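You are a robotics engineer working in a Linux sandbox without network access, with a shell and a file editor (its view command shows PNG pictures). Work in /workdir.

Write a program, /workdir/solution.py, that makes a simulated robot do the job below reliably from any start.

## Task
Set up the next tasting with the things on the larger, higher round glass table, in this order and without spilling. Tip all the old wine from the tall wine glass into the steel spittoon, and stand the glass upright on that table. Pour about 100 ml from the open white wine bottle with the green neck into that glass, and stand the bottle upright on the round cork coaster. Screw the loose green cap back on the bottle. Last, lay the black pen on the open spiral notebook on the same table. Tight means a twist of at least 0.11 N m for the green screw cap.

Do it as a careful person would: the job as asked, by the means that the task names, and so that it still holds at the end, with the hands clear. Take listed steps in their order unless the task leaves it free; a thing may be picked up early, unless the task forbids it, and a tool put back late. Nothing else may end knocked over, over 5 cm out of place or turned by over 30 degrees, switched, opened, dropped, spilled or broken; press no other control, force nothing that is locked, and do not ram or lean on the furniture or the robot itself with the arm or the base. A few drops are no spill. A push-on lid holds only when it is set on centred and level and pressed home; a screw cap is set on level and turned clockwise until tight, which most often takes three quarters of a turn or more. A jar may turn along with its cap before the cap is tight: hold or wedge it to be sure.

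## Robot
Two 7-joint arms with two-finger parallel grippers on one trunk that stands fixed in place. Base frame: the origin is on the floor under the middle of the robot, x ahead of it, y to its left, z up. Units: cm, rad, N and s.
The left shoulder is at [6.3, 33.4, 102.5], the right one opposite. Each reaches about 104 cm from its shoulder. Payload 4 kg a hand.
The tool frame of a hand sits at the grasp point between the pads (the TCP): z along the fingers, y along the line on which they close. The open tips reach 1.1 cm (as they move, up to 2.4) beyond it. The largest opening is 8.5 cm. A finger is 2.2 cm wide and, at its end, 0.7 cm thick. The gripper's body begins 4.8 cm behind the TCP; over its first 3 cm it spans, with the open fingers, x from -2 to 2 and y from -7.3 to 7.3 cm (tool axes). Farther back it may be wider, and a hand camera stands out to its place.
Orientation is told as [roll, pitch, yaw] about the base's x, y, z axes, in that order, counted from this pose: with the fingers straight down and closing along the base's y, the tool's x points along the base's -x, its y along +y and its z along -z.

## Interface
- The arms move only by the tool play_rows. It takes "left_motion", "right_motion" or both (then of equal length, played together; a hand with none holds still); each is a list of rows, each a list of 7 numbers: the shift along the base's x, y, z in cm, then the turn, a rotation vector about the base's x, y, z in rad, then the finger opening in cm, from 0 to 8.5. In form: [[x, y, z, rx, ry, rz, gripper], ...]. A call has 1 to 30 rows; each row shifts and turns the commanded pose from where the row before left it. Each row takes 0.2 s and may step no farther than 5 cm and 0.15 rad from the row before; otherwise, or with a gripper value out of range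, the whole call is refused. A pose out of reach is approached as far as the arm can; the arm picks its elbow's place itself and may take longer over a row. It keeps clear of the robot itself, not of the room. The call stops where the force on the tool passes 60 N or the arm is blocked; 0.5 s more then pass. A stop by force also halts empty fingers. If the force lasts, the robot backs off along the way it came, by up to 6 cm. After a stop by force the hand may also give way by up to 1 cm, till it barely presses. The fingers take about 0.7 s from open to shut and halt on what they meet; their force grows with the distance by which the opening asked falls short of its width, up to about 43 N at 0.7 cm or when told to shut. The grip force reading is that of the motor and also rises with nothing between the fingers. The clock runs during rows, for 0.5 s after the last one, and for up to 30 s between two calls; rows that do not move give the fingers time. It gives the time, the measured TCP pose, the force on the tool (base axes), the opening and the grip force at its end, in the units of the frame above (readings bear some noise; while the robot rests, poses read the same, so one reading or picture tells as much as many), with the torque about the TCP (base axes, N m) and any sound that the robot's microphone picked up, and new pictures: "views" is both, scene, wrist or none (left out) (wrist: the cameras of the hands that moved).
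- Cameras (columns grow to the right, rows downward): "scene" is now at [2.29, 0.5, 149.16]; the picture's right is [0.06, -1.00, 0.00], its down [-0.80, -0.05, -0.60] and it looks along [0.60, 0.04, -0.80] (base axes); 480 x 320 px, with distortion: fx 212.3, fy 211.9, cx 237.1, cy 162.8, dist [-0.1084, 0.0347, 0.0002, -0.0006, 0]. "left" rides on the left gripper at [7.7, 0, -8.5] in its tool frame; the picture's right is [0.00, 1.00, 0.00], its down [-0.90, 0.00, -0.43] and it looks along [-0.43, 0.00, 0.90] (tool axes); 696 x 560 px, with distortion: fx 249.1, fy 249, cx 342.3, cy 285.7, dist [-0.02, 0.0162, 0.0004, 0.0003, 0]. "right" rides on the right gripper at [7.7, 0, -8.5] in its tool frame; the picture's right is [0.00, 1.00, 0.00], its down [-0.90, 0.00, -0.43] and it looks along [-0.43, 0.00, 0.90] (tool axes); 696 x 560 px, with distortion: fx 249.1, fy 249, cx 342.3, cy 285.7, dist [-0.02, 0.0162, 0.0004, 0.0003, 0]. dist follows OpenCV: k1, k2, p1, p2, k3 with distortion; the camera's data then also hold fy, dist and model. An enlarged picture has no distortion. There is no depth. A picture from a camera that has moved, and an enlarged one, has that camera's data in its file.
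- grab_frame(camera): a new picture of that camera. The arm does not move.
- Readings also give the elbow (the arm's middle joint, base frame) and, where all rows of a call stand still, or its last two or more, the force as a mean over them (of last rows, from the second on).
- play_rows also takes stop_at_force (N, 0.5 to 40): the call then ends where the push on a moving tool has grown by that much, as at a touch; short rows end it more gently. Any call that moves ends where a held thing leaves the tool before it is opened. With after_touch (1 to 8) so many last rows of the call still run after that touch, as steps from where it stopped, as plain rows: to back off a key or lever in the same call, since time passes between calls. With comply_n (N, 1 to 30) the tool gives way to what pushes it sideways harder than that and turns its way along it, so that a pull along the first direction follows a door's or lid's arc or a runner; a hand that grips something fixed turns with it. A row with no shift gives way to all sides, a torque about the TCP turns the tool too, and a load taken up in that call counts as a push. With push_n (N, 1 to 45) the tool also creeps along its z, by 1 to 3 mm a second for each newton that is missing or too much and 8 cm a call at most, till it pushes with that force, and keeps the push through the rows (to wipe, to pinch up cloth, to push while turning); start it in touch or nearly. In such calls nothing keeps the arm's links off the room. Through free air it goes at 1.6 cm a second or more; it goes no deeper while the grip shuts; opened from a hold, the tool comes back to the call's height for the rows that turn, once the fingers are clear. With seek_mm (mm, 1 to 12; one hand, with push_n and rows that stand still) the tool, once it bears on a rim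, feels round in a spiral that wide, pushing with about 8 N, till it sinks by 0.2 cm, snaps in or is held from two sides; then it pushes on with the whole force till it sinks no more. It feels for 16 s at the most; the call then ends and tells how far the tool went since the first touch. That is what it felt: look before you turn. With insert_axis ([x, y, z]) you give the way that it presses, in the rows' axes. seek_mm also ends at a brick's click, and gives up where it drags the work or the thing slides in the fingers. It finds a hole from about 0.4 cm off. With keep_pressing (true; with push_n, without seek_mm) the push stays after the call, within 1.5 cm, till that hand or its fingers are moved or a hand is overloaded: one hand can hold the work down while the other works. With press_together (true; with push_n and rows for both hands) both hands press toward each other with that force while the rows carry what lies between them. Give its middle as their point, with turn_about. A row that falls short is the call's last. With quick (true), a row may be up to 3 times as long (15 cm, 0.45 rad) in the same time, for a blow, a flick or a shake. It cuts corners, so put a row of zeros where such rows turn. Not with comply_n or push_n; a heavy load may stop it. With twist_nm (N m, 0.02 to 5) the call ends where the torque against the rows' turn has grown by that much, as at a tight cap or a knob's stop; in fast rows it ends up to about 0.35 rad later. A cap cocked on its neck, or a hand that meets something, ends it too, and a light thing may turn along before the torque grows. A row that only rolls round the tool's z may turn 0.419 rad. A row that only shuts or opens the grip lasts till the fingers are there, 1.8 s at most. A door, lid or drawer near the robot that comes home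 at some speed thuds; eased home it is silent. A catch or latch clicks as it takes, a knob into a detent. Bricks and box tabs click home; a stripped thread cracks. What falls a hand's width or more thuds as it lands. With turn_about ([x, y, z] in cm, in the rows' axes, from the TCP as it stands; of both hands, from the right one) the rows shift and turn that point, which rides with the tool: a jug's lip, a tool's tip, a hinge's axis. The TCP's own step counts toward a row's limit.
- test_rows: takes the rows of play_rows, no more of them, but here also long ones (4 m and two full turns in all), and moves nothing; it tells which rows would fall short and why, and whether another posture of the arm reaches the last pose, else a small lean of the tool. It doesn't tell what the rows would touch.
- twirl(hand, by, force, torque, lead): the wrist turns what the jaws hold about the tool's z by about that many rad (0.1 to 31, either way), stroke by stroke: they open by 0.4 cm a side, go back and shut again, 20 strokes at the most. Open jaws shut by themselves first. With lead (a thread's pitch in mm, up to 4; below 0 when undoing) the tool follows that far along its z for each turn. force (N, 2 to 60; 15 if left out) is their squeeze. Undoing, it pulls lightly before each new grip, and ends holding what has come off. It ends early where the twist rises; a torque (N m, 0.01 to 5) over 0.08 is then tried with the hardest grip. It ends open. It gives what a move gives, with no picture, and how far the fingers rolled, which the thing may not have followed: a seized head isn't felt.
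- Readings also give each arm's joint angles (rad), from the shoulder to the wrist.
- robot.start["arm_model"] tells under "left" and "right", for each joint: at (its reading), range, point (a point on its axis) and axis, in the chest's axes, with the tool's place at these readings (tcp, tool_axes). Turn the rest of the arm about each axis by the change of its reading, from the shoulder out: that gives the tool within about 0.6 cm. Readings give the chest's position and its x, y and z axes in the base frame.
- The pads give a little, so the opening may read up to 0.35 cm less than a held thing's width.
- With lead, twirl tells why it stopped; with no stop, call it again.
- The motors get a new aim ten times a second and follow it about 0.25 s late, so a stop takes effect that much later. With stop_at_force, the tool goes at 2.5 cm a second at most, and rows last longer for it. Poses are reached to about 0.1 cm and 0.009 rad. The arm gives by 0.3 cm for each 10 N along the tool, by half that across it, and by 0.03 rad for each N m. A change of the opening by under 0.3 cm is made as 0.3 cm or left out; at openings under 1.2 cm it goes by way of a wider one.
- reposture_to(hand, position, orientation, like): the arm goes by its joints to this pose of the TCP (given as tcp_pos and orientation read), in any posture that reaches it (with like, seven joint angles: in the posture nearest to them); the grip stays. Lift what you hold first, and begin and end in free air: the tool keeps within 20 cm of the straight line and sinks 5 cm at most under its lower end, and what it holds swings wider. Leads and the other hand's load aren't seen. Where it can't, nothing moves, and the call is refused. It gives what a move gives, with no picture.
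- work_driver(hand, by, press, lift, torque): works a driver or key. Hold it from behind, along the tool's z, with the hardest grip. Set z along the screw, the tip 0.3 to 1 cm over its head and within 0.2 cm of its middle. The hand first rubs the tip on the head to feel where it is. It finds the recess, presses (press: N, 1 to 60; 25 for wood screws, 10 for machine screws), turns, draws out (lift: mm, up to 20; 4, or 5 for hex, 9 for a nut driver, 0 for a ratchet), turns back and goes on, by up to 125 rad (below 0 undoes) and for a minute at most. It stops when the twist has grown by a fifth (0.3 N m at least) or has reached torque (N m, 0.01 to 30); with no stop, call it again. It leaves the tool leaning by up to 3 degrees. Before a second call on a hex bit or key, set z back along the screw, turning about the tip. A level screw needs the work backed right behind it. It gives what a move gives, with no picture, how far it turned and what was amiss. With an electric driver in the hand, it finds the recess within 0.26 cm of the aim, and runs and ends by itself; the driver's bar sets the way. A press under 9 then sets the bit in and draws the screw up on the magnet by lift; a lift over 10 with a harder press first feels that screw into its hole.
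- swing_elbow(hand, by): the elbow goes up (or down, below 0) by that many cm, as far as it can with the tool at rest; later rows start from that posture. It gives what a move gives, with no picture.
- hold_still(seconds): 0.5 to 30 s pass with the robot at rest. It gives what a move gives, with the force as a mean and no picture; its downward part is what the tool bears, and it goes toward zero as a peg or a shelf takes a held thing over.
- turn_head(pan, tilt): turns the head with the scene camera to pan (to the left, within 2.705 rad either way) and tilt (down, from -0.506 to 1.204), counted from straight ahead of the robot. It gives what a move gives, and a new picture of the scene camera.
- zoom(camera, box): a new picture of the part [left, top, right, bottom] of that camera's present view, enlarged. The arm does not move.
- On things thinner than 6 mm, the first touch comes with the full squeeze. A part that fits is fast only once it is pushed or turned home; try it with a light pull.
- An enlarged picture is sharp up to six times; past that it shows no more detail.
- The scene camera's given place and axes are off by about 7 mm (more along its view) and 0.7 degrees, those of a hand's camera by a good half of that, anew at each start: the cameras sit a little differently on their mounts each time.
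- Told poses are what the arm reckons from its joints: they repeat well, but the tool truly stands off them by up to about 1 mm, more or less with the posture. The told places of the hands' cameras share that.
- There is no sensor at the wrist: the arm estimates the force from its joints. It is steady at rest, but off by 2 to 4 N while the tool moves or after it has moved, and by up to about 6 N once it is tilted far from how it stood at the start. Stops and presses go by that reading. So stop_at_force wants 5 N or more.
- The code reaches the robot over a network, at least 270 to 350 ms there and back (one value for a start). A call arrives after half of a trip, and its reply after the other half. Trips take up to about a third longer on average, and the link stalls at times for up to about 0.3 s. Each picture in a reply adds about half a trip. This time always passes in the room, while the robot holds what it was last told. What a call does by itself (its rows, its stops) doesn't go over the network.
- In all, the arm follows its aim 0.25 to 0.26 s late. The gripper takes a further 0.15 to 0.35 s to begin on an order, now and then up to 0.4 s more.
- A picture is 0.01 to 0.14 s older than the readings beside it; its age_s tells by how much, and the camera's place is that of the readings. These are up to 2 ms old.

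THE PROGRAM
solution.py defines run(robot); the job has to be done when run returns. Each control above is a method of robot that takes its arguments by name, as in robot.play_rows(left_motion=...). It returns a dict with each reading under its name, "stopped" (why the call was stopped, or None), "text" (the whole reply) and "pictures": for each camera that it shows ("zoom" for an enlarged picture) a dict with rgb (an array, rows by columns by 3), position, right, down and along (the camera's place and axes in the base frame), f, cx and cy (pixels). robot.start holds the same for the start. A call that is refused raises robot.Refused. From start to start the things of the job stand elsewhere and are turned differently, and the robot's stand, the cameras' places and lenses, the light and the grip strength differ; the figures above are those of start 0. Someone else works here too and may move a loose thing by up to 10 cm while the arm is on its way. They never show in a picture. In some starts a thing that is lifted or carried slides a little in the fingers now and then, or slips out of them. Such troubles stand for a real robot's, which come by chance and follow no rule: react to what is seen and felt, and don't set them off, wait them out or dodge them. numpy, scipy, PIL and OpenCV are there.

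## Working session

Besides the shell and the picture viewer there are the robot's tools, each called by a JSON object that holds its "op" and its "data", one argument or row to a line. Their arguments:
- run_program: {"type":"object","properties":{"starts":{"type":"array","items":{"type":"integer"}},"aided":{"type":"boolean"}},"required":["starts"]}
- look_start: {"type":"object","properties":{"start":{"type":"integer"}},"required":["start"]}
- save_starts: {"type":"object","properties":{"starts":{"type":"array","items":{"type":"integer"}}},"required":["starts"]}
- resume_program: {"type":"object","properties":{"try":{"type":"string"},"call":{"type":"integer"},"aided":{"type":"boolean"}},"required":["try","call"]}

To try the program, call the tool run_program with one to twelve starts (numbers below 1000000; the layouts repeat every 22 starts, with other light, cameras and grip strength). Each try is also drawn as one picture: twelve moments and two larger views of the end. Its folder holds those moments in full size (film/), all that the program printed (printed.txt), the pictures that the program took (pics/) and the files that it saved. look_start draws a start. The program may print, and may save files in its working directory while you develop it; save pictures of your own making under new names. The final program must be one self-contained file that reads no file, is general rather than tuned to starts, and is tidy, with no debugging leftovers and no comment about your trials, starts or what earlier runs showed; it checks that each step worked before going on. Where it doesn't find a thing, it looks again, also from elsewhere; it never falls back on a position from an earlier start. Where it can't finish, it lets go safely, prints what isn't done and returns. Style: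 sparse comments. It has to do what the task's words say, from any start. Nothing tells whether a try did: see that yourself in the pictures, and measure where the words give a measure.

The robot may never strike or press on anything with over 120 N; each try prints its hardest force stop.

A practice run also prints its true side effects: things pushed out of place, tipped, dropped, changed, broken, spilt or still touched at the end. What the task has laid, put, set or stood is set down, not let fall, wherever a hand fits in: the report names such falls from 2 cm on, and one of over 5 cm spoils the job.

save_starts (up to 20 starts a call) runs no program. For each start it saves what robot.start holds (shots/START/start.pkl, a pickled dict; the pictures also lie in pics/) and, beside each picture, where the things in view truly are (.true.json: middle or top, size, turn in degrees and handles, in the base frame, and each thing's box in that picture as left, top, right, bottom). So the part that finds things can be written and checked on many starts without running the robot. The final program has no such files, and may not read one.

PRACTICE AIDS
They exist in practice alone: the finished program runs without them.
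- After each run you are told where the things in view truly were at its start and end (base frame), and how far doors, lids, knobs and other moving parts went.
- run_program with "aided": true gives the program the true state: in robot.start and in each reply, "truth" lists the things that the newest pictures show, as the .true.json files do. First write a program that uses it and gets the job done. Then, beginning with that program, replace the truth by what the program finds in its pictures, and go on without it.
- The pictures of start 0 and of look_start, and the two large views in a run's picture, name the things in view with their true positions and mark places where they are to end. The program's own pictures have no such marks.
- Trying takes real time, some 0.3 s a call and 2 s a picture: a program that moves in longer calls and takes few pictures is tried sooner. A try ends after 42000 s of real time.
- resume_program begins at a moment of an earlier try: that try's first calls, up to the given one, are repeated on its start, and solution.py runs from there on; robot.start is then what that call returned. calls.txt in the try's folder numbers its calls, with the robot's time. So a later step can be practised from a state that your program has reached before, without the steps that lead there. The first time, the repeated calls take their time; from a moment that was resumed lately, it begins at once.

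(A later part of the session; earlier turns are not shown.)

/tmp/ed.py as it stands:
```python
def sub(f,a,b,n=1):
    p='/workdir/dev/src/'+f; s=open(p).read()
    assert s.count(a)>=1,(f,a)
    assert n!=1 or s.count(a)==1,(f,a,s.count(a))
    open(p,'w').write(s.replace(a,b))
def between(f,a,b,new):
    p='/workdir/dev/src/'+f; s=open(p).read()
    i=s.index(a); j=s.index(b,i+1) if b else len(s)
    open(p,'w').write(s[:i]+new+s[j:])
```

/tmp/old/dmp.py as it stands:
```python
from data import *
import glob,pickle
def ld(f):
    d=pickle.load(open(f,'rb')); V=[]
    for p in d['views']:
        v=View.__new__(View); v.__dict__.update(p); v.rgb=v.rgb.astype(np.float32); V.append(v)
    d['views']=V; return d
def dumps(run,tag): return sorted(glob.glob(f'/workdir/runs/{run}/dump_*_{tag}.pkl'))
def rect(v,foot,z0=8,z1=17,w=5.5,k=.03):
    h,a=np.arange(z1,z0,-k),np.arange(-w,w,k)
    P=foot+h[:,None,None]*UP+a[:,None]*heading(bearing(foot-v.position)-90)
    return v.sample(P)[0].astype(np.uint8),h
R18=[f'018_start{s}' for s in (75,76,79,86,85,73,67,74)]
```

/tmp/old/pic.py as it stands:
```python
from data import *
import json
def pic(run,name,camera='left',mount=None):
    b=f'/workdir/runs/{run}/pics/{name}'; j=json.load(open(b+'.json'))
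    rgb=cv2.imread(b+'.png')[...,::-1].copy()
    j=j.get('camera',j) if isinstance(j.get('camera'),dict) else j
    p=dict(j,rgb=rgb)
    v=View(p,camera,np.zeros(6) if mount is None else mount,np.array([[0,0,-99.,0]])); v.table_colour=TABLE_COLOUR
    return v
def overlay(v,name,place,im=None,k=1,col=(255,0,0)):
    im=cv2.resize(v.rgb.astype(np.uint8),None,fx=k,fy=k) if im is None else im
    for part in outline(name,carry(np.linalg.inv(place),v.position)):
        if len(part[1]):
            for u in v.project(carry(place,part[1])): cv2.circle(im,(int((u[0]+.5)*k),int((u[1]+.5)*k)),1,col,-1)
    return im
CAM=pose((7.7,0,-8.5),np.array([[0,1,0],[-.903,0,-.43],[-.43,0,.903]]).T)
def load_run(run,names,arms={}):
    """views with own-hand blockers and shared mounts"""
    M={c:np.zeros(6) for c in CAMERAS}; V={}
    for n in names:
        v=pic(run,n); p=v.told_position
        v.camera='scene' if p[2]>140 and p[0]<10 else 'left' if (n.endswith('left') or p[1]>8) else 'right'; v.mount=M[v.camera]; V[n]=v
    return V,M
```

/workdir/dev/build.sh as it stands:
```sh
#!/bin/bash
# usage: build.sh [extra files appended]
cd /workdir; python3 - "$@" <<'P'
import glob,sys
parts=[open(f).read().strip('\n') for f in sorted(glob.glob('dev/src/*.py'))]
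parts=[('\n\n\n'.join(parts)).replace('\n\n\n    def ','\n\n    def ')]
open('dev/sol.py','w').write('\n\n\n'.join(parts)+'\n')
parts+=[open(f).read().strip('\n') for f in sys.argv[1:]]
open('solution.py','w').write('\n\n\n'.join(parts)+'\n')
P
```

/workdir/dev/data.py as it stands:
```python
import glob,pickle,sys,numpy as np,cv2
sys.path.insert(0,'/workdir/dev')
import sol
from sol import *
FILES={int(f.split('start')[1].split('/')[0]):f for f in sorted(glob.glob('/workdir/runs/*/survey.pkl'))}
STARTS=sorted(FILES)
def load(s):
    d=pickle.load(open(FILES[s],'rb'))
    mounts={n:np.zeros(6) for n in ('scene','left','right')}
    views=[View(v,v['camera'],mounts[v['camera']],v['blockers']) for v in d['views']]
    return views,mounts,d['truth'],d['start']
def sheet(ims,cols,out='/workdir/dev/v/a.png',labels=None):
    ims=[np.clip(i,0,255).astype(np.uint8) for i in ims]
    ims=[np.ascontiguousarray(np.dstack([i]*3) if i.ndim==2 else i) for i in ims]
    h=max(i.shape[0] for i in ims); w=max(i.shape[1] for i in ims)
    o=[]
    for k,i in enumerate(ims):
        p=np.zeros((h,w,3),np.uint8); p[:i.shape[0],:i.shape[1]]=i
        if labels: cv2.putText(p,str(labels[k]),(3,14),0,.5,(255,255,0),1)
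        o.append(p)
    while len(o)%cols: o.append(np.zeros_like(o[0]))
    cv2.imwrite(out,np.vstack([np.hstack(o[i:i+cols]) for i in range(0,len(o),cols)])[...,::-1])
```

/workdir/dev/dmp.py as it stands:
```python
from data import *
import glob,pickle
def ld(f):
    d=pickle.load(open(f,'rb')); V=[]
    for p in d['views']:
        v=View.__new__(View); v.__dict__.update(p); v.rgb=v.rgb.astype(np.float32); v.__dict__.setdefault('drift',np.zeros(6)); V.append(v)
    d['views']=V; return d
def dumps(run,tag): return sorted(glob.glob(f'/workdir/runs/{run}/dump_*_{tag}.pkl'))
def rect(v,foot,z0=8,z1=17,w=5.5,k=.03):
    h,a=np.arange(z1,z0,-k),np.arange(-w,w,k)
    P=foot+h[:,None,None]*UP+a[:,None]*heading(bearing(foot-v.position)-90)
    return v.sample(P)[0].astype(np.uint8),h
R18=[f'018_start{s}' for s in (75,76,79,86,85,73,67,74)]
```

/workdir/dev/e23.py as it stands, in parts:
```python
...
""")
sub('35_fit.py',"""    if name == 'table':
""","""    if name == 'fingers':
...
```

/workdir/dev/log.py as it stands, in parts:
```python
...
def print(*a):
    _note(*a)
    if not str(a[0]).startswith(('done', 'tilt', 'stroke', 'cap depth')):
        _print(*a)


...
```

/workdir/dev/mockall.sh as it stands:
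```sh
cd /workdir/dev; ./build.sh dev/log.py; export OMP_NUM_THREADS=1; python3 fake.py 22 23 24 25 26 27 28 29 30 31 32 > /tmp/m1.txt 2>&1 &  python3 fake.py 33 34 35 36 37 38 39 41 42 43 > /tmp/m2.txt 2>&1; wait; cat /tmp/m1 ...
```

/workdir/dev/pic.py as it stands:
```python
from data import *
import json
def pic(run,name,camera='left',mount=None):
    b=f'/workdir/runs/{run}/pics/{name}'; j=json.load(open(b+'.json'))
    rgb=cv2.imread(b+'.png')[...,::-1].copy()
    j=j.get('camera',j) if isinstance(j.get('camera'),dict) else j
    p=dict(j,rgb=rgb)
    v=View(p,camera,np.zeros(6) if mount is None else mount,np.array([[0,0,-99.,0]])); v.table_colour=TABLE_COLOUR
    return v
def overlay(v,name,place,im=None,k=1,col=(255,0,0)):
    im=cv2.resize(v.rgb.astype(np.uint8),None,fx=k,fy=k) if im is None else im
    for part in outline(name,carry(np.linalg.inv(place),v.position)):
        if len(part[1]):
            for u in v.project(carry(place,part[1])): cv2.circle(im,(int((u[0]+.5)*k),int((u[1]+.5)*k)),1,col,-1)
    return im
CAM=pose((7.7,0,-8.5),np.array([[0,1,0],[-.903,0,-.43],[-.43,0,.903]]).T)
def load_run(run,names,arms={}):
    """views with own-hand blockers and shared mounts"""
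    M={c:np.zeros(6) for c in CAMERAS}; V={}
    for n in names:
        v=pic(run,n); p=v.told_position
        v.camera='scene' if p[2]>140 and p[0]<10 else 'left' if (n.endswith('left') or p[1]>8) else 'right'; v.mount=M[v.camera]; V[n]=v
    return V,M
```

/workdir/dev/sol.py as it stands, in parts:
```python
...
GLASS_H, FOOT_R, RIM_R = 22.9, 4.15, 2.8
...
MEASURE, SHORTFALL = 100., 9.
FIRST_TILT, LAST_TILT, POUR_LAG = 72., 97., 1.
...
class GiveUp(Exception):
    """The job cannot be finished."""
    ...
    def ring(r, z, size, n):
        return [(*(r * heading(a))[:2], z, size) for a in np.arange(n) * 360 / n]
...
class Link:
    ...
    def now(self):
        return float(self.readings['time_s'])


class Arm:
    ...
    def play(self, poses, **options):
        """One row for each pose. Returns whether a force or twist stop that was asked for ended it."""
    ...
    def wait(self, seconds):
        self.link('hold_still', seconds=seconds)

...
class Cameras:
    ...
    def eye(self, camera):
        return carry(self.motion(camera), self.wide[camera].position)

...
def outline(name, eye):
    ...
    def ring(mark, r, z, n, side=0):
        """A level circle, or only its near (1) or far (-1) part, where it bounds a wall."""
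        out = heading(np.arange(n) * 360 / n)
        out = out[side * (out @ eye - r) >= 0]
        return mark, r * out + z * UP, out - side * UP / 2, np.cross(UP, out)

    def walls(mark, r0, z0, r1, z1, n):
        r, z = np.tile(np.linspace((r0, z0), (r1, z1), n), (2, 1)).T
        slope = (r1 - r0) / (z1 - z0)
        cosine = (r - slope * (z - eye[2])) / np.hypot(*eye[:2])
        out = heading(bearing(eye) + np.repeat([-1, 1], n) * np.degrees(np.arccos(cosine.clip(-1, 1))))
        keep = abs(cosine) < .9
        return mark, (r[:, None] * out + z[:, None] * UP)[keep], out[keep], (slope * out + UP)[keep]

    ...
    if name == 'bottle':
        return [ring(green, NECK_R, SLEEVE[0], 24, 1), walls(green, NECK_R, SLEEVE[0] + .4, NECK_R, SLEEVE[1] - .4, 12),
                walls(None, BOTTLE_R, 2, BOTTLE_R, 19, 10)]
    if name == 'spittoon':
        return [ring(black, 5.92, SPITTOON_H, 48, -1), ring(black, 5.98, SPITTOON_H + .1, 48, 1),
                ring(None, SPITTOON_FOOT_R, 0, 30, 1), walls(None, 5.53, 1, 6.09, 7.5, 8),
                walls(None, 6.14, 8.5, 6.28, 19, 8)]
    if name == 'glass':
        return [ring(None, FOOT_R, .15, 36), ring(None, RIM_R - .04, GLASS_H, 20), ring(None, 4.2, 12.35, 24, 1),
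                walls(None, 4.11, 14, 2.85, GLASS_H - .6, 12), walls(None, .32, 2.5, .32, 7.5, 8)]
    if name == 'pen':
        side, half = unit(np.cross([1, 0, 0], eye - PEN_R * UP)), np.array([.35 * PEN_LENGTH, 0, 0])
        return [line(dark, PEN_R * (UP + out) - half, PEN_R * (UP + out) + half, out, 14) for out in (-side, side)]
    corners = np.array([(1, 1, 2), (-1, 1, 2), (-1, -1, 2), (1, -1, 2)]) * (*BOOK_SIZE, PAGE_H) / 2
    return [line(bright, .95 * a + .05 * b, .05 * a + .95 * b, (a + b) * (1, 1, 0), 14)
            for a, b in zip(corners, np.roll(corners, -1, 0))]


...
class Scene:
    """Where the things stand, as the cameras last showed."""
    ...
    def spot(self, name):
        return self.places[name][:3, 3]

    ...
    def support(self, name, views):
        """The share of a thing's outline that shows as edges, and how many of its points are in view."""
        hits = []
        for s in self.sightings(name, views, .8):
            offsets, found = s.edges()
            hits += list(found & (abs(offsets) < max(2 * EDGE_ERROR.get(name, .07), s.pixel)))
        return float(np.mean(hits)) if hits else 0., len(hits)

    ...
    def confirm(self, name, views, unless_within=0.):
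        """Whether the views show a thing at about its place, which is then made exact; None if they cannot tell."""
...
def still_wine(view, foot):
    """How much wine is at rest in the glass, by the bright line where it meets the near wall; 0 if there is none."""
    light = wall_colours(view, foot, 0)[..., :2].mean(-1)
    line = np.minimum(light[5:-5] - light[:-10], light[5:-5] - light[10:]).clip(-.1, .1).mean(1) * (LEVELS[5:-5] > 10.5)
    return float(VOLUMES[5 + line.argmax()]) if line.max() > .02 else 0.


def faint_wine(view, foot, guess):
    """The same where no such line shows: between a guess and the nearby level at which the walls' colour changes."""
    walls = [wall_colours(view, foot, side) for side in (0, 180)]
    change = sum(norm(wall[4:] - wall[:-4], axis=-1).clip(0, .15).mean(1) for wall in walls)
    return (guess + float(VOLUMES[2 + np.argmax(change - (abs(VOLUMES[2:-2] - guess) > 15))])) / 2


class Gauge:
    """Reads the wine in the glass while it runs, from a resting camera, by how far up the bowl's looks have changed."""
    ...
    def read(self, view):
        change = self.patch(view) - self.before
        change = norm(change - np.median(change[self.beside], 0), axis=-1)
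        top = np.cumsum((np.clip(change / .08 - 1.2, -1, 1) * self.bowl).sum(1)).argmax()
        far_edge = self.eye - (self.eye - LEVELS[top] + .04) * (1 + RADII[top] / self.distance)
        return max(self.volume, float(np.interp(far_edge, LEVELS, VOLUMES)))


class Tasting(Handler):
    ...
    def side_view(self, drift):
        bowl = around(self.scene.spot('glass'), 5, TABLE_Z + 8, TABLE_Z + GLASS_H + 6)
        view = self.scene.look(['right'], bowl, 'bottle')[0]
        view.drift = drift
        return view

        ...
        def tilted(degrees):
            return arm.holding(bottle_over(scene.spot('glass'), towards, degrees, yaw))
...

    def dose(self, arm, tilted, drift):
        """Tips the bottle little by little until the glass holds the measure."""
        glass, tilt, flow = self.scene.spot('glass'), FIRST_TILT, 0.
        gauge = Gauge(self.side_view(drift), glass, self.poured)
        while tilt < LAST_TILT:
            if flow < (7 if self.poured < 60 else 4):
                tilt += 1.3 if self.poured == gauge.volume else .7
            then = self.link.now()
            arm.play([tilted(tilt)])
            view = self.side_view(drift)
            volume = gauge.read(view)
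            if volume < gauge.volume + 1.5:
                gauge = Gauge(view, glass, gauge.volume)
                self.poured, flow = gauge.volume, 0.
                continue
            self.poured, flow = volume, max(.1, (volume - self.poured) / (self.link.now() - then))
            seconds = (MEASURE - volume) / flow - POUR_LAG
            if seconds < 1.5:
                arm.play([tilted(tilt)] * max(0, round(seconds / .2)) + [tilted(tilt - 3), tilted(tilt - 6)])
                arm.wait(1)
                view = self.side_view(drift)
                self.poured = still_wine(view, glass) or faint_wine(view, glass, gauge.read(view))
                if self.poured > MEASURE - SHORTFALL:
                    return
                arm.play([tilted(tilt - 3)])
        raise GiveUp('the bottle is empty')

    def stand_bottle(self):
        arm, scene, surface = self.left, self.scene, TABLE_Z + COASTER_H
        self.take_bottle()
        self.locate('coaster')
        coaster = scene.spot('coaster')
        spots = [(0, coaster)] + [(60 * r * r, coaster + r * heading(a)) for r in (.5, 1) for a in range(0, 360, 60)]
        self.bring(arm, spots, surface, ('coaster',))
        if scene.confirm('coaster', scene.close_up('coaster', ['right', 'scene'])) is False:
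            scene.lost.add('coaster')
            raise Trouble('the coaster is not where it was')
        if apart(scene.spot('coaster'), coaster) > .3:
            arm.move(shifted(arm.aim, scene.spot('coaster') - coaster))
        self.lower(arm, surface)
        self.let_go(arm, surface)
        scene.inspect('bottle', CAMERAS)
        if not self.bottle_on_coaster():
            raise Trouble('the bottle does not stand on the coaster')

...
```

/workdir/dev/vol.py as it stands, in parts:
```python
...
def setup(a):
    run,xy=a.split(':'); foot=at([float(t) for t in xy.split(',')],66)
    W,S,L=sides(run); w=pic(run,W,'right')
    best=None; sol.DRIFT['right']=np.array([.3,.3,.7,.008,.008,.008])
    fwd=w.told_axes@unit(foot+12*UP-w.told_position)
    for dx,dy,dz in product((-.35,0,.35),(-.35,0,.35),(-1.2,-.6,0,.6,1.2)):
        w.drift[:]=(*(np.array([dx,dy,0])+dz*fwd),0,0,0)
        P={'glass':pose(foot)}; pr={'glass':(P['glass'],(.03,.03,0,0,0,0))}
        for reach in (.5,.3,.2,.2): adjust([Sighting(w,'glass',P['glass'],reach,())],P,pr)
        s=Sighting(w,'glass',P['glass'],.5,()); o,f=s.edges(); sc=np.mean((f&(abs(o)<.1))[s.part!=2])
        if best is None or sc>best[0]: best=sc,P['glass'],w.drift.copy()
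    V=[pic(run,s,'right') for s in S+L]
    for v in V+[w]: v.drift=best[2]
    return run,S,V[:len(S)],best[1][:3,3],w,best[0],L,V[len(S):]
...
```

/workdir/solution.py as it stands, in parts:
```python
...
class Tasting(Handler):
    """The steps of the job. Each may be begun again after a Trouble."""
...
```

```bash
cd /workdir/dev && cp -r src src_bak_027 && cp sol.py sol_old.py && python3 - <<'E'
from ed import *
sub('35_fit.py',"""        return [ring(None, FOOT_R, .15, 36), ring(None, RIM_R - .04, GLASS_H, 20), ring(None, 4.2, 12.35, 24, 1),
""","""        from_above = eye[2] - 12 > np.hypot(*eye[:2]) / 2
        belly = ring(None, 4.2, 12.35, 24, 1) if from_above else walls(None, 1.3, 9.76, 3.5, 11.29, 12)
        return [ring(None, FOOT_R, .15, 36), ring(None, RIM_R - .04, GLASS_H, 20), belly,
""")
between('60_job.py','    def dose(self','    def stand_bottle','''    def rested_wine(self, gauge, drift):
        """Waits for the wine in the glass to come to rest, and returns how much it is."""
        glass = self.scene.spot('glass')
        for _ in range(3):
            self.left.wait(1)
            view = self.side_view(drift)
            guess, volume = gauge.read(view), still_wine(view, glass)
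            if volume or guess < 70:
                break
        return min(volume, guess + 20) or faint_wine(view, glass, guess)

    def dose(self, arm, tilted, drift):
        """Tips the bottle little by little until the glass holds the measure."""
        glass, tilt, flow, stepped, rested = self.scene.spot('glass'), FIRST_TILT, 0., False, self.poured
        gauge = Gauge(self.side_view(drift), glass, self.poured)
        while tilt < LAST_TILT:
            # The flow answers late, so toward the end each step is given two looks.
            stepped = flow < 7 if self.poured < 55 else flow < 4 and not stepped
            if stepped:
                tilt += 1.3 if self.poured == gauge.volume else .7
            then = self.link.now()
            arm.play([tilted(tilt)])
            view = self.side_view(drift)
            volume = gauge.read(view)
            if volume < gauge.volume + 1.5:
                gauge = Gauge(view, glass, gauge.volume)
                self.poured, flow = gauge.volume, 0.
                continue
            self.poured, flow = volume, max(.1, (volume - self.poured) / (self.link.now() - then))
            seconds = (MEASURE - volume) / flow - POUR_LAG
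            if seconds < 1.5 or volume > MEASURE - 14:
                arm.play([tilted(tilt)] * np.clip(round(seconds / .2), 0, 8) + [tilted(tilt - 3), tilted(tilt - 6)])
                self.poured = self.rested_wine(gauge, drift)
                if self.poured > MEASURE - SHORTFALL:
                    return
                flow, rested = min(flow, self.poured - rested), self.poured
                arm.play([tilted(tilt - 3)])
        raise GiveUp('the bottle is empty')

''')
E
./build.sh; python3 -c "
import numpy as np
print([1]*np.clip(round(3.3/.2),0,8), [1]*np.clip(round(-3.3/.2),0,8), [1]*np.clip(round(np.float64(.7)/.2),0,8)+[2])"
cat > g16.py <<'E'
from dmp import *
import sol_old, copy
new=sol.outline
for run in [f'025_start{s}' for s in (110,111,129,130)]+['022_start89','022_start98','022_start108']+R18[:4]:
    F=dumps(run,'glass'); Sd=dumps(run,'side')
    for f in F:
        line=f'{run} {f[-13:-10]}'
        for o in (sol_old.outline,new):
            sol.outline=o; d=ld(f); sc=Scene(None); sc.places=d['places']; old=sc.spot('glass').copy()
            if abs(old[2]-66)>.01: line+=' held %.2f'%sc.support('glass',d['views'])[0]; continue
            ok=sc.confirm('glass',d['views']); line+=f' | {ok} {(sc.spot("glass")-old)[:2].round(2)} sup {sc.support("glass",d["views"])[0]:.2f}'
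            if f==F[-1] and Sd:
                v=ld(Sd[-1])['views'][0]; v.drift=d['views'][0].drift; line+=' ml %.0f'%still_wine(v,sc.spot('glass'))
        print(line)
E
python3 g16.py
```

```text
[1, 1, 1, 1, 1, 1, 1, 1] [] [1, 1, 1, 2]
025_start110 001 | True [0.16 0.01] sup 0.66 | True [0.16 0.  ] sup 0.66
025_start110 002 held 0.33 held 0.35
025_start110 003 held 0.26 held 0.26
025_start110 004 | True [ 0.1  -0.07] sup 0.61 | True [ 0.11 -0.07] sup 0.61
025_start110 006 | True [-0.03  0.13] sup 0.62 ml 0 | True [-0.05  0.13] sup 0.66 ml 0
025_start111 001 | True [0.21 0.06] sup 0.68 | True [0.15 0.05] sup 0.66
025_start111 002 held 0.41 held 0.38
025_start111 003 held 0.32 held 0.35
025_start111 004 | True [ 0.03 -0.02] sup 0.52 | True [ 0.04 -0.01] sup 0.55
025_start111 006 | True [ 0.   -0.11] sup 0.61 ml 106 | True [ 0.   -0.12] sup 0.62 ml 105
025_start129 001 | True [-0.02  0.08] sup 0.59 | True [0.02 0.13] sup 0.64
025_start129 002 held 0.41 held 0.46
025_start129 003 held 0.50 held 0.57
025_start129 004 | True [0.04 0.02] sup 0.56 | True [0.05 0.01] sup 0.59
025_start129 006 | True [-0.02 -0.09] sup 0.66 ml 97 | True [-0.02 -0.09] sup 0.68 ml 98
025_start130 001 | True [-0.18  0.05] sup 0.73 | True [-0.15  0.02] sup 0.77
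025_start130 002 held 0.49 held 0.47
025_start130 003 held 0.43 held 0.43
025_start130 004 | True [-0.01 -0.13] sup 0.51 | True [-0.01 -0.13] sup 0.58
025_start130 006 | True [-0.11  0.02] sup 0.62 ml 92 | True [-0.1   0.02] sup 0.62 ml 92
022_start89 001 | True [ 0.16 -0.06] sup 0.67 | True [ 0.16 -0.07] sup 0.66
022_start89 002 held 0.44 held 0.45
022_start89 003 held 0.51 held 0.52
022_start89 004 | True [0.18 0.07] sup 0.52 | True [0.19 0.07] sup 0.54
022_start89 006 | True [-0.04  0.08] sup 0.55 ml 70 | True [-0.03  0.08] sup 0.54 ml 69
022_start98 001 | True [ 0.19 -0.1 ] sup 0.50 | True [ 0.21 -0.09] sup 0.52
022_start98 002 held 0.53 held 0.59
022_start98 003 held 0.55 held 0.54
022_start98 004 | True [ 0.11 -0.12] sup 0.52 | True [ 0.14 -0.1 ] sup 0.52
022_start98 005 | True [ 0.06 -0.01] sup 0.48 | True [ 0.06 -0.02] sup 0.49
022_start98 006 held 0.65 held 0.66
022_start98 007 held 0.63 held 0.64
022_start98 008 | True [ 0.17 -0.03] sup 0.46 | True [ 0.17 -0.02] sup 0.44
022_start98 010 | True [-0.06  0.19] sup 0.45 ml 70 | True [-0.01  0.16] sup 0.49 ml 68
022_start108 001 | True [0.07 0.24] sup 0.70 | True [0.07 0.24] sup 0.72
022_start108 002 held 0.36 held 0.33
022_start108 003 held 0.34 held 0.30
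022_start108 004 | True [ 0.02 -0.11] sup 0.47 | True [0.06 0.02] sup 0.49
022_start108 005 | True [0.1  0.14] sup 0.49 | True [0.1  0.15] sup 0.51
022_start108 006 held 0.31 held 0.33
022_start108 007 held 0.34 held 0.33
022_start108 008 | True [ 0.04 -0.06] sup 0.51 | True [ 0.06 -0.04] sup 0.50
022_start108 010 | True [-0.09  0.1 ] sup 0.51 ml 68 | True [-0.07  0.1 ] sup 0.51 ml 68
018_start75 001 | True [0.12 0.01] sup 0.63 | True [0.14 0.02] sup 0.65
018_start75 002 held 0.64 held 0.66
018_start75 003 | True [ 0.07 -0.03] sup 0.72 | True [ 0.06 -0.03] sup 0.72
018_start75 005 | True [-0.01  0.01] sup 0.76 | True [-0.01  0.01] sup 0.75
018_start75 016 | True [0.01 0.01] sup 0.75 | True [0.01 0.01] sup 0.74
018_start75 041 | True [0.   0.03] sup 0.70 ml 101 | True [0.   0.03] sup 0.70 ml 101
018_start76 001 | True [-0.13  0.03] sup 0.52 | True [-0.13  0.05] sup 0.51
018_start76 002 held 0.16 held 0.16
018_start76 003 | True [-0.06 -0.04] sup 0.52 | True [-0.07 -0.03] sup 0.54
018_start76 005 | True [0.   0.02] sup 0.52 | True [0.01 0.02] sup 0.56
018_start76 025 | True [ 0.26 -0.2 ] sup 0.45 ml 93 | True [ 0.26 -0.2 ] sup 0.45 ml 93
018_start79 001 | True [-0.03  0.31] sup 0.50 | True [-0.03  0.27] sup 0.51
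018_start79 002 held 0.37 held 0.38
018_start79 003 | True [-0.21  0.08] sup 0.46 | True [-0.07 -0.03] sup 0.50
018_start79 005 | True [ 0.35 -0.06] sup 0.51 | True [ 0.35 -0.06] sup 0.51
018_start79 026 | True [-0.29  0.14] sup 0.38 ml 81 | True [-0.29  0.14] sup 0.38 ml 81
018_start86 001 | True [-0.04  0.18] sup 0.76 | True [-0.03  0.17] sup 0.78
018_start86 002 held 0.65 held 0.66
018_start86 003 | True [0.11 0.22] sup 0.45 | True [0.13 0.2 ] sup 0.49
018_start86 005 | True [-0.08 -0.  ] sup 0.54 | True [-0.09  0.  ] sup 0.58
018_start86 027 | True [ 0.03 -0.01] sup 0.42 ml 98 | True [ 0.03 -0.01] sup 0.42 ml 98
```

```bash
cd /workdir/dev && sed -i 's/sc=np.mean((f&(abs(o)<.1))\[s.part!=2\])/sc=np.mean((f\&(abs(o)<.08))*np.where(s.part==2,2,1))/' vol.py && python3 vol.py 026_start132:48.5,-19 026_start133:39.2,-6.1 026_start134:48.5,-9 026_start135:50.2,-10.5 027_start136:42.1,-2.1 027_start137:37.3,-12.1 027_start138:47.1,-17.3 027_start139:46.9,-8.7 027_start140:31.1,-10.2 027_start141:31.1,-5.4; grep -n "dose\|still_wine" fake.py; bash mockall.sh | cut -c1-60; cat > t_dose.py <<'E'
# runs dose() against a toy pour, to catch slips in the code
from data import *
import types
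def trial(seed):
    r=np.random.default_rng(seed); S=types.SimpleNamespace(t=0.,v=0.,tilt=72.,aim=72.,q=0.,hist=[72.]*5,n=0); t0=r.uniform(78,89); k=r.uniform(.1,.25)
    def adv(dt):
        for _ in range(int(round(dt/.1))):
            S.hist.append(S.aim); ex=(S.hist[-5]-t0)*40-S.v; S.q+=(k*max(0,ex)-S.q)*.1/(.8 if ex>0 else .25); S.v+=S.q*.1; S.t+=.1
    class A:
        def play(s,p):
            adv(.2)
            for x in p: S.aim=x; adv(.2)
            adv(.8)
        def wait(s,x): adv(x+.8)
    class G:
        def __init__(s,v,f,vol): s.volume=vol
        def read(s,v): return max(s.volume,v[0]+r.normal(.5,.5)*v[1])
    J=Tasting.__new__(Tasting); J.poured=0.; J.left=A(); J.scene=types.SimpleNamespace(spot=lambda n:0); J.link=types.SimpleNamespace(now=lambda:S.t)
    def sv(d): adv(.1); o=(S.v,S.q); adv(.2); S.n+=1; return o
    J.side_view=sv; sol.Gauge=G; sol.still_wine=lambda v,f: v[0] if r.random()<.7 and v[0]>5 else 0.; sol.faint_wine=lambda v,f,g:g
    J.dose(J.left,lambda x:x,0); adv(2); return S.v,S.n
R=np.array([trial(s) for s in range(400)]); print('toy pour: ml',np.percentile(R[:,0],[0,5,50,95,100]).round(),'views',np.percentile(R[:,1],[5,50,100]))
E
./build.sh; python3 t_dose.py; cd ..; grep -c "pickle\|truth\|open(" solution.py; awk 'length>120' solution.py
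```

```text
026_start132 fit 0.78 line 91 faint 91 later [91, 91] , with about 91 ml in the glass.
026_start133 fit 0.85 line 97 faint 98 later [0, 0] , with about 98 ml in the glass.
026_start134 fit 0.81 line 95 faint 98 later [0, 0] , with about 95 ml in the glass.
026_start135 fit 0.78 line 88 faint 85 later [89, 88] , with about 91 ml in the glass.
027_start136 fit 0.89 line 95 faint 92 later [0, 94] , with about 98 ml in the glass.
027_start137 fit 0.82 line 94 faint 91 later [92, 93]  with about 100 ml in the glass.
027_start138 fit 0.91 line 102 faint 103 later [0, 0]  with about 105 ml in the glass.
027_start139 fit 0.89 line 101 faint 100 later [100, 0]  with about 101 ml in the glass.
027_start140 fit 0.83 line 0 faint 106 later [0, 0]  with about 106 ml in the glass.
027_start141 fit 0.88 line 0 faint 118 later [0, 0]  with about 118 ml in the glass.
36:    def dose(arm,tilted,drift): arm.move(*[tilted(t) for t in (80,92)]); job.poured=100; f.tp=f.r['time_s']
37:    job.dose=dose; cnt=[0]; L=np.random.rand(40,40)
22 8s calls 74 t123+137 [-15. -15.] glaR:0 spiR:33 glaR:8 bo
23 8s calls 89 t117+172 [-21.  -6.] glaR:0 spiR:40 glaR:3 bo
24 8s calls 83 t121+153 [-16. -14.] glaR:0 spiR:33 glaR:24 b
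25 8s calls 90 t117+174 [-15. -15.] glaR:0 spiR:44 glaR:10 b
26 8s calls 77 t122+150 [-18. -12.] glaR:0 spiR:33 glaR:18 b
27 7s calls 74 t121+137 [-18. -12.] glaR:0 spiR:33 glaR:24 b
28 6s calls 74 t121+139 [-15. -15.] glaR:0 spiR:33 glaR:8 bo
29 9s calls 93 t114+191 [-16. -14.] glaR:0 spiR:53 glaR:29 b
30 7s calls 76 t121+142 [-19. -10.] glaR:0 spiR:33 glaR:14 b
31 7s calls 74 t125+139 [-12.  -8.] glaR:0 spiR:33 glaR:73 b
32 7s calls 75 t122+141 [-15. -12.] glaR:5 spiR:33 glaR:88 b
33 11s calls 76 t124+149 [-20.  -8.] glaR:0 spiR:33 glaR:29 
34 8s calls 83 t117+163 [-18. -12.] glaR:0 spiR:33 glaR:5 bo
35 9s calls 77 t134+142 [-18. -12.] glaR:7 spiR:33 glaR:42 b
36 7s calls 76 t121+149 [-15. -15.] glaR:0 spiR:33 glaR:31 b
37 7s calls 75 t124+139 [-19. -10.] glaR:0 spiR:34 glaR:10 b
38 8s calls 75 t122+139 [-19. -10.] glaR:0 spiR:33 glaR:19 b
39 9s calls 77 t124+149 [-19. -10.] glaR:2 spiR:33 glaR:8 bo
41 8s calls 83 t143+146 [-19.  -3.] spiR:23 spiR:33 glaR:0 s
42 7s calls 77 t120+143 [-16. -14.] glaR:0 spiR:34 glaR:48 b
43 8s calls 80 t120+164 [-15. -15.] glaR:0 spiR:33 glaR:16 b
toy pour: ml [ 91.  92.  97. 105. 111.] views [16. 21. 28.]
0
```

{"op": "run_program", "data": {
  "starts": [142,143,144,145,146,147]
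}}

```text
start 142: the program ran to its end; ended at 246 s after 152 calls; force stops 0; side effects: none; picture: runs/028_start142/film.png
truly, at the start (base frame, cm): wine glass middle [38.2, -14.1, 77.4], turned 90.0 degrees; steel spittoon middle [48.9, -10.7, 76.4], turned -90.0 degrees; high glass table top [50.0, 0.0, 66.0], turned -90.0 degrees; white wine bottle middle [33.0, 11.5, 81.7], turned -131.0 degrees; coaster middle [30.8, -2.3, 66.3], turned -164.0 degrees; black ballpoint pen middle [68.4, -14.7, 66.6], turned -5.0 degrees; open spiral notebook middle [68.4, 10.6, 66.6], turned 56.0 degrees
truly, at the end (base frame, cm): wine glass middle [55.8, -21.2, 77.4], turned 78.0 degrees; steel spittoon middle [46.0, -12.2, 76.4], turned -79.0 degrees; high glass table top [50.0, 0.0, 66.0], turned -90.0 degrees; white wine bottle middle [44.8, 4.0, 81.7], turned -159.0 degrees; coaster middle [30.8, -2.3, 66.3], turned -164.0 degrees; black ballpoint pen middle [68.4, -14.7, 66.6], turned -5.0 degrees; open spiral notebook middle [68.4, 10.6, 66.6], turned 56.0 degrees; green screw cap middle [49.0, 11.5, 66.9], turned -90.0 degrees; mineral water bottle middle [44.1, 52.2, 71.6], turned -92.0 degrees
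truly, parts that move: open spiral notebook cover turns from 180 (shut) to 0 (open) degrees: -0 at the start, -0 to -0 on the way, -0 at the end
Stopped because the bottle is empty. Not done: pouring 100 ml; standing the bottle on the coaster; setting the cap on the bottle; screwing the cap tight; laying the pen on the notebook; seeing that the spittoon is in its place; looking it all over with the hands away.
Setback: the spittoon has been moved.

start 143: the program ran to its end; ended at 400 s after 245 calls; force stops 0; side effects: none; picture: runs/028_start143/film.png
truly, at the start (base frame, cm): wine glass middle [41.6, -27.0, 77.4], turned 116.0 degrees; steel spittoon middle [55.0, -19.0, 76.4], turned -90.0 degrees; high glass table top [55.0, -10.0, 66.0], turned -90.0 degrees; white wine bottle middle [39.4, 4.0, 81.7], turned 59.0 degrees; coaster middle [42.8, -10.4, 66.3], turned -61.0 degrees; black ballpoint pen middle [61.0, -30.0, 66.6], turned 167.0 degrees; open spiral notebook middle [72.2, -2.2, 66.7], turned -127.0 degrees
truly, at the end (base frame, cm): wine glass middle [35.5, -18.3, 77.4], turned 123.0 degrees; steel spittoon middle [55.0, -19.0, 76.4], turned -90.0 degrees; high glass table top [55.0, -10.0, 66.0], turned -90.0 degrees; white wine bottle middle [43.0, -10.9, 82.3], turned -55.0 degrees; coaster middle [42.9, -10.5, 66.3], turned -63.0 degrees; black ballpoint pen middle [70.0, -3.9, 67.5], turned 83.0 degrees; open spiral notebook middle [72.2, -2.2, 66.7], turned -127.0 degrees; green screw cap middle [43.0, -10.9, 97.4], turned -76.0 degrees; mineral water bottle middle [49.1, 42.2, 71.6], turned -92.0 degrees
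truly, parts that move: open spiral notebook cover turns from 180 (shut) to 0 (open) degrees: -0.8 at the start, -3 to -0.8 on the way, -1.6 at the end; black leather lounge chair turns from 0 (shut) to 360 (open) degrees: -0 at the start, -0 to -0 on the way, -0 at the end
Setback: the glass has slid in the fingers.
The tasting is set up, with about 99 ml in the glass.

start 144: the program ran to its end; ended at 381 s after 227 calls; force stops 0; side effects: none; picture: runs/028_start144/film.png
truly, at the start (base frame, cm): wine glass middle [46.4, -20.9, 77.4], turned 42.0 degrees; steel spittoon middle [60.0, -14.0, 76.4], turned -90.0 degrees; high glass table top [60.0, -5.0, 66.0], turned -90.0 degrees; white wine bottle middle [53.5, -1.2, 81.7], turned 14.0 degrees; coaster middle [41.8, 0.4, 66.3], turned -81.0 degrees; black ballpoint pen middle [68.3, -19.3, 66.6], turned -44.0 degrees; open spiral notebook middle [76.2, 6.2, 66.6], turned 157.0 degrees
truly, at the end (base frame, cm): wine glass middle [42.2, -17.1, 77.4], turned 48.0 degrees; steel spittoon middle [60.0, -14.0, 76.4], turned -90.0 degrees; high glass table top [60.0, -5.0, 66.0], turned -90.0 degrees; white wine bottle middle [41.8, -0.2, 82.3], turned -42.0 degrees; coaster middle [41.8, 0.3, 66.3], turned -83.0 degrees; black ballpoint pen middle [79.2, 6.0, 67.5], turned -31.0 degrees; open spiral notebook middle [76.2, 6.2, 66.6], turned 157.0 degrees; green screw cap middle [41.8, -0.2, 97.4], turned -83.0 degrees; mineral water bottle middle [54.1, 47.2, 71.6], turned -92.0 degrees
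truly, parts that move: open spiral notebook cover turns from 180 (shut) to 0 (open) degrees: -0 at the start, -0 to -0 on the way, -0 at the end; black leather lounge chair turns from 0 (shut) to 360 (open) degrees: -0 at the start, -0 to -0 on the way, -0 at the end
The tasting is set up, with about 115 ml in the glass.

start 145: the program ran to its end; ended at 421 s after 260 calls; force stops 0; side effects: none; picture: runs/028_start145/film.png
truly, at the start (base frame, cm): wine glass middle [37.0, -7.2, 77.4], turned -2.0 degrees; steel spittoon middle [48.2, -6.7, 76.4], turned -89.0 degrees; high glass table top [50.0, 5.0, 66.0], turned -90.0 degrees; white wine bottle middle [40.4, 21.7, 81.7], turned -20.0 degrees; coaster middle [35.7, 5.2, 66.3], turned 90.0 degrees; black ballpoint pen middle [61.7, -12.4, 66.6], turned 61.0 degrees; open spiral notebook middle [63.6, 23.1, 66.6], turned 89.0 degrees
truly, at the end (base frame, cm): wine glass middle [29.9, -3.1, 77.4], turned 18.0 degrees; steel spittoon middle [48.2, -6.7, 76.4], turned -89.0 degrees; high glass table top [50.0, 5.0, 66.0], turned -90.0 degrees; white wine bottle middle [35.5, 5.0, 82.3], turned -132.0 degrees; coaster middle [35.8, 5.1, 66.3], turned 88.0 degrees; black ballpoint pen middle [63.6, 22.7, 67.5], turned -103.0 degrees; open spiral notebook middle [63.6, 23.0, 66.6], turned 89.0 degrees; green screw cap middle [35.5, 5.0, 97.4], turned -64.0 degrees
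truly, parts that move: open spiral notebook cover turns from 180 (shut) to 0 (open) degrees: -0 at the start, -0 to -0 on the way, -0 at the end
Setback: the bottle is not where it was.
The tasting is set up, with about 95 ml in the glass.

start 146: the program ran to its end; ended at 375 s after 227 calls; force stops 0; side effects: none; picture: runs/028_start146/film.png
truly, at the start (base frame, cm): wine glass middle [52.0, -17.3, 77.4], turned 0.0 degrees; steel spittoon middle [65.0, -9.0, 76.8], turned -90.0 degrees; high glass table top [65.0, 0.0, 66.0], turned -90.0 degrees; white wine bottle middle [54.9, 13.2, 81.7], turned -100.0 degrees; coaster middle [51.1, -4.4, 66.3], turned 165.0 degrees; black ballpoint pen middle [71.0, -16.1, 66.6], turned -51.0 degrees; open spiral notebook middle [82.4, 3.6, 66.6], turned 20.0 degrees
truly, at the end (base frame, cm): wine glass middle [50.0, -15.5, 77.4], turned 28.0 degrees; steel spittoon middle [65.0, -9.0, 76.8], turned -90.0 degrees; high glass table top [65.0, 0.0, 66.0], turned -90.0 degrees; white wine bottle middle [51.2, -4.4, 82.3], turned -125.0 degrees; coaster middle [51.3, -4.4, 66.3], turned 163.0 degrees; black ballpoint pen middle [85.3, 7.1, 67.4], turned -129.0 degrees; open spiral notebook middle [82.4, 3.6, 66.6], turned 20.0 degrees; green screw cap middle [51.2, -4.4, 97.4], turned -171.0 degrees
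truly, parts that move: open spiral notebook cover turns from 180 (shut) to 0 (open) degrees: -0 at the start, -0 to -0 on the way, -0 at the end; black leather lounge chair turns from 0 (shut) to 360 (open) degrees: -0 at the start, -0 to -0 on the way, -0 at the end
The tasting is set up, with about 97 ml in the glass.

start 147: the program ran to its end; ended at 367 s after 220 calls; force stops 0; side effects: none; picture: runs/028_start147/film.png
truly, at the start (base frame, cm): wine glass middle [46.8, -19.2, 77.4], turned 70.0 degrees; steel spittoon middle [60.0, -14.0, 76.4], turned -90.0 degrees; high glass table top [60.0, -5.0, 66.0], turned -90.0 degrees; white wine bottle middle [48.1, 9.1, 81.7], turned -55.0 degrees; coaster middle [50.2, -4.9, 66.3], turned 26.0 degrees; black ballpoint pen middle [73.1, -21.5, 66.6], turned 164.0 degrees; open spiral notebook middle [72.4, 10.1, 66.6], turned 113.0 degrees
truly, at the end (base frame, cm): wine glass middle [40.9, -15.1, 77.4], turned 82.0 degrees; steel spittoon middle [60.0, -14.0, 76.4], turned -90.0 degrees; high glass table top [60.0, -5.0, 66.0], turned -90.0 degrees; white wine bottle middle [50.4, -4.6, 82.3], turned -99.0 degrees; coaster middle [50.3, -4.9, 66.3], turned 24.0 degrees; black ballpoint pen middle [69.0, 9.0, 67.5], turned 83.0 degrees; open spiral notebook middle [72.4, 10.1, 66.6], turned 113.0 degrees; green screw cap middle [50.5, -4.6, 97.4], turned -91.0 degrees; mineral water bottle middle [54.1, 47.2, 71.6], turned -92.0 degrees
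truly, parts that move: open spiral notebook cover turns from 180 (shut) to 0 (open) degrees: 0 at the start, 0 to 0 on the way, 0 at the end
The tasting is set up, with about 97 ml in the glass.
```

```bash
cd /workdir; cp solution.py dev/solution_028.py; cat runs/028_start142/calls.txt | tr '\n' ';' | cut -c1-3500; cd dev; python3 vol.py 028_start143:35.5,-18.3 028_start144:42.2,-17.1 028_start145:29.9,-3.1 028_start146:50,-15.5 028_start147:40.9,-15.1
```

```text
1 0.6 s zoom;2 1.0 s zoom;3 1.5 s zoom;4 8.5 s play_rows;5 10.5 s play_rows;6 17.4 s play_rows;7 19.4 s play_rows;8 19.7 s zoom;9 20.2 s zoom;10 20.7 s zoom;11 25.9 s zoom;12 26.3 s zoom;13 26.8 s zoom;14 30.0 s play_rows;15 35.4 s reposture_to;16 40.8 s reposture_to;17 43.6 s play_rows;18 49.0 s reposture_to;19 54.4 s reposture_to;20 55.1 s test_rows;21 58.6 s play_rows;22 58.9 s zoom;23 59.4 s zoom;24 59.9 s grab_frame;25 60.5 s zoom;26 61.0 s zoom;27 64.0 s play_rows;28 65.8 s play_rows;29 67.9 s play_rows;30 68.2 s zoom;31 68.7 s zoom;32 69.2 s grab_frame;33 70.8 s test_rows;34 77.0 s play_rows;35 77.4 s zoom;36 77.8 s zoom;37 78.3 s zoom;38 79.0 s grab_frame;39 79.5 s zoom;40 80.3 s zoom;41 80.7 s zoom;42 81.2 s zoom;43 85.9 s play_rows;44 92.7 s play_rows;45 94.1 s play_rows;46 97.4 s hold_still;47 103.5 s play_rows;48 103.8 s zoom;49 104.3 s zoom;50 104.7 s zoom;51 105.4 s grab_frame;52 105.9 s zoom;53 107.5 s test_rows;54 110.3 s play_rows;55 110.6 s zoom;56 111.1 s zoom;57 111.6 s grab_frame;58 115.9 s play_rows;59 117.5 s play_rows;60 120.2 s play_rows;61 120.6 s zoom;62 121.0 s zoom;63 121.5 s zoom;64 122.0 s zoom;65 122.5 s zoom;66 123.0 s grab_frame;67 123.7 s test_rows;68 126.9 s play_rows;69 127.2 s zoom;70 127.7 s grab_frame;71 128.2 s grab_frame;72 128.9 s zoom;73 129.4 s zoom;74 132.3 s play_rows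;75 134.5 s play_rows;76 137.0 s play_rows;77 137.3 s zoom;78 137.8 s grab_frame;79 138.2 s grab_frame;80 139.4 s test_rows;81 143.6 s play_rows;82 144.6 s test_rows;83 161.7 s play_rows;84 162.0 s zoom;85 162.5 s grab_frame;86 162.9 s grab_frame;87 166.2 s play_rows;88 166.6 s zoom;89 167.0 s zoom;90 167.5 s zoom;91 168.0 s zoom;92 172.8 s play_rows;93 173.1 s zoom;94 174.3 s play_rows;95 174.6 s zoom;96 175.8 s play_rows;97 176.1 s zoom;98 177.3 s play_rows;99 177.6 s zoom;100 178.8 s play_rows;101 179.1 s zoom;102 180.3 s play_rows;103 180.7 s zoom;104 181.8 s play_rows;105 182.2 s zoom;106 183.4 s play_rows;107 183.7 s zoom;108 184.9 s play_rows;109 185.2 s zoom;110 186.4 s play_rows;111 186.7 s zoom;112 187.9 s play_rows;113 188.2 s zoom;114 189.4 s play_rows;115 189.8 s zoom;116 190.9 s play_rows;117 191.3 s zoom;118 192.6 s play_rows;119 192.9 s zoom;120 194.1 s play_rows;121 194.4 s zoom;122 196.4 s play_rows;123 196.7 s zoom;124 197.9 s play_rows;125 198.2 s zoom;126 199.4 s play_rows;127 199.7 s zoom;128 200.9 s play_rows;129 201.2 s zoom;130 202.6 s play_rows;131 202.9 s zoom;132 204.1 s play_rows;133 204.4 s zoom;134 210.7 s play_rows;135 211.6 s test_rows;136 223.5 s play_rows;137 223.9 s zoom;138 224.3 s grab_frame;139 224.8 s grab_frame;140 225.7 s zoom;141 226.1 s grab_frame;142 227.4 s test_rows;143 229.6 s play_rows;144 229.9 s zoom;145 230.4 s grab_frame;146 230.9 s grab_frame;147 234.0 s play_rows;148 235.5 s play_rows;149 236.9 s play_rows;150 238.9 s play_rows;151 242.2 s play_rows;152 246.1 s play_rows;
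028_start143 fit 0.80 line 99 faint 95 later [0, 0] , with about 99 ml in the glass.
028_start144 fit 0.95 line 114 faint 112 later [107, 0]  with about 115 ml in the glass.
028_start145 fit 0.80 line 92 faint 95 later [0, 0, 0] , with about 95 ml in the glass.
028_start146 fit 0.84 line 101 faint 101 later [98, 97] , with about 97 ml in the glass.
028_start147 fit 0.93 line 98 faint 96 later [97, 97] , with about 97 ml in the glass.
```

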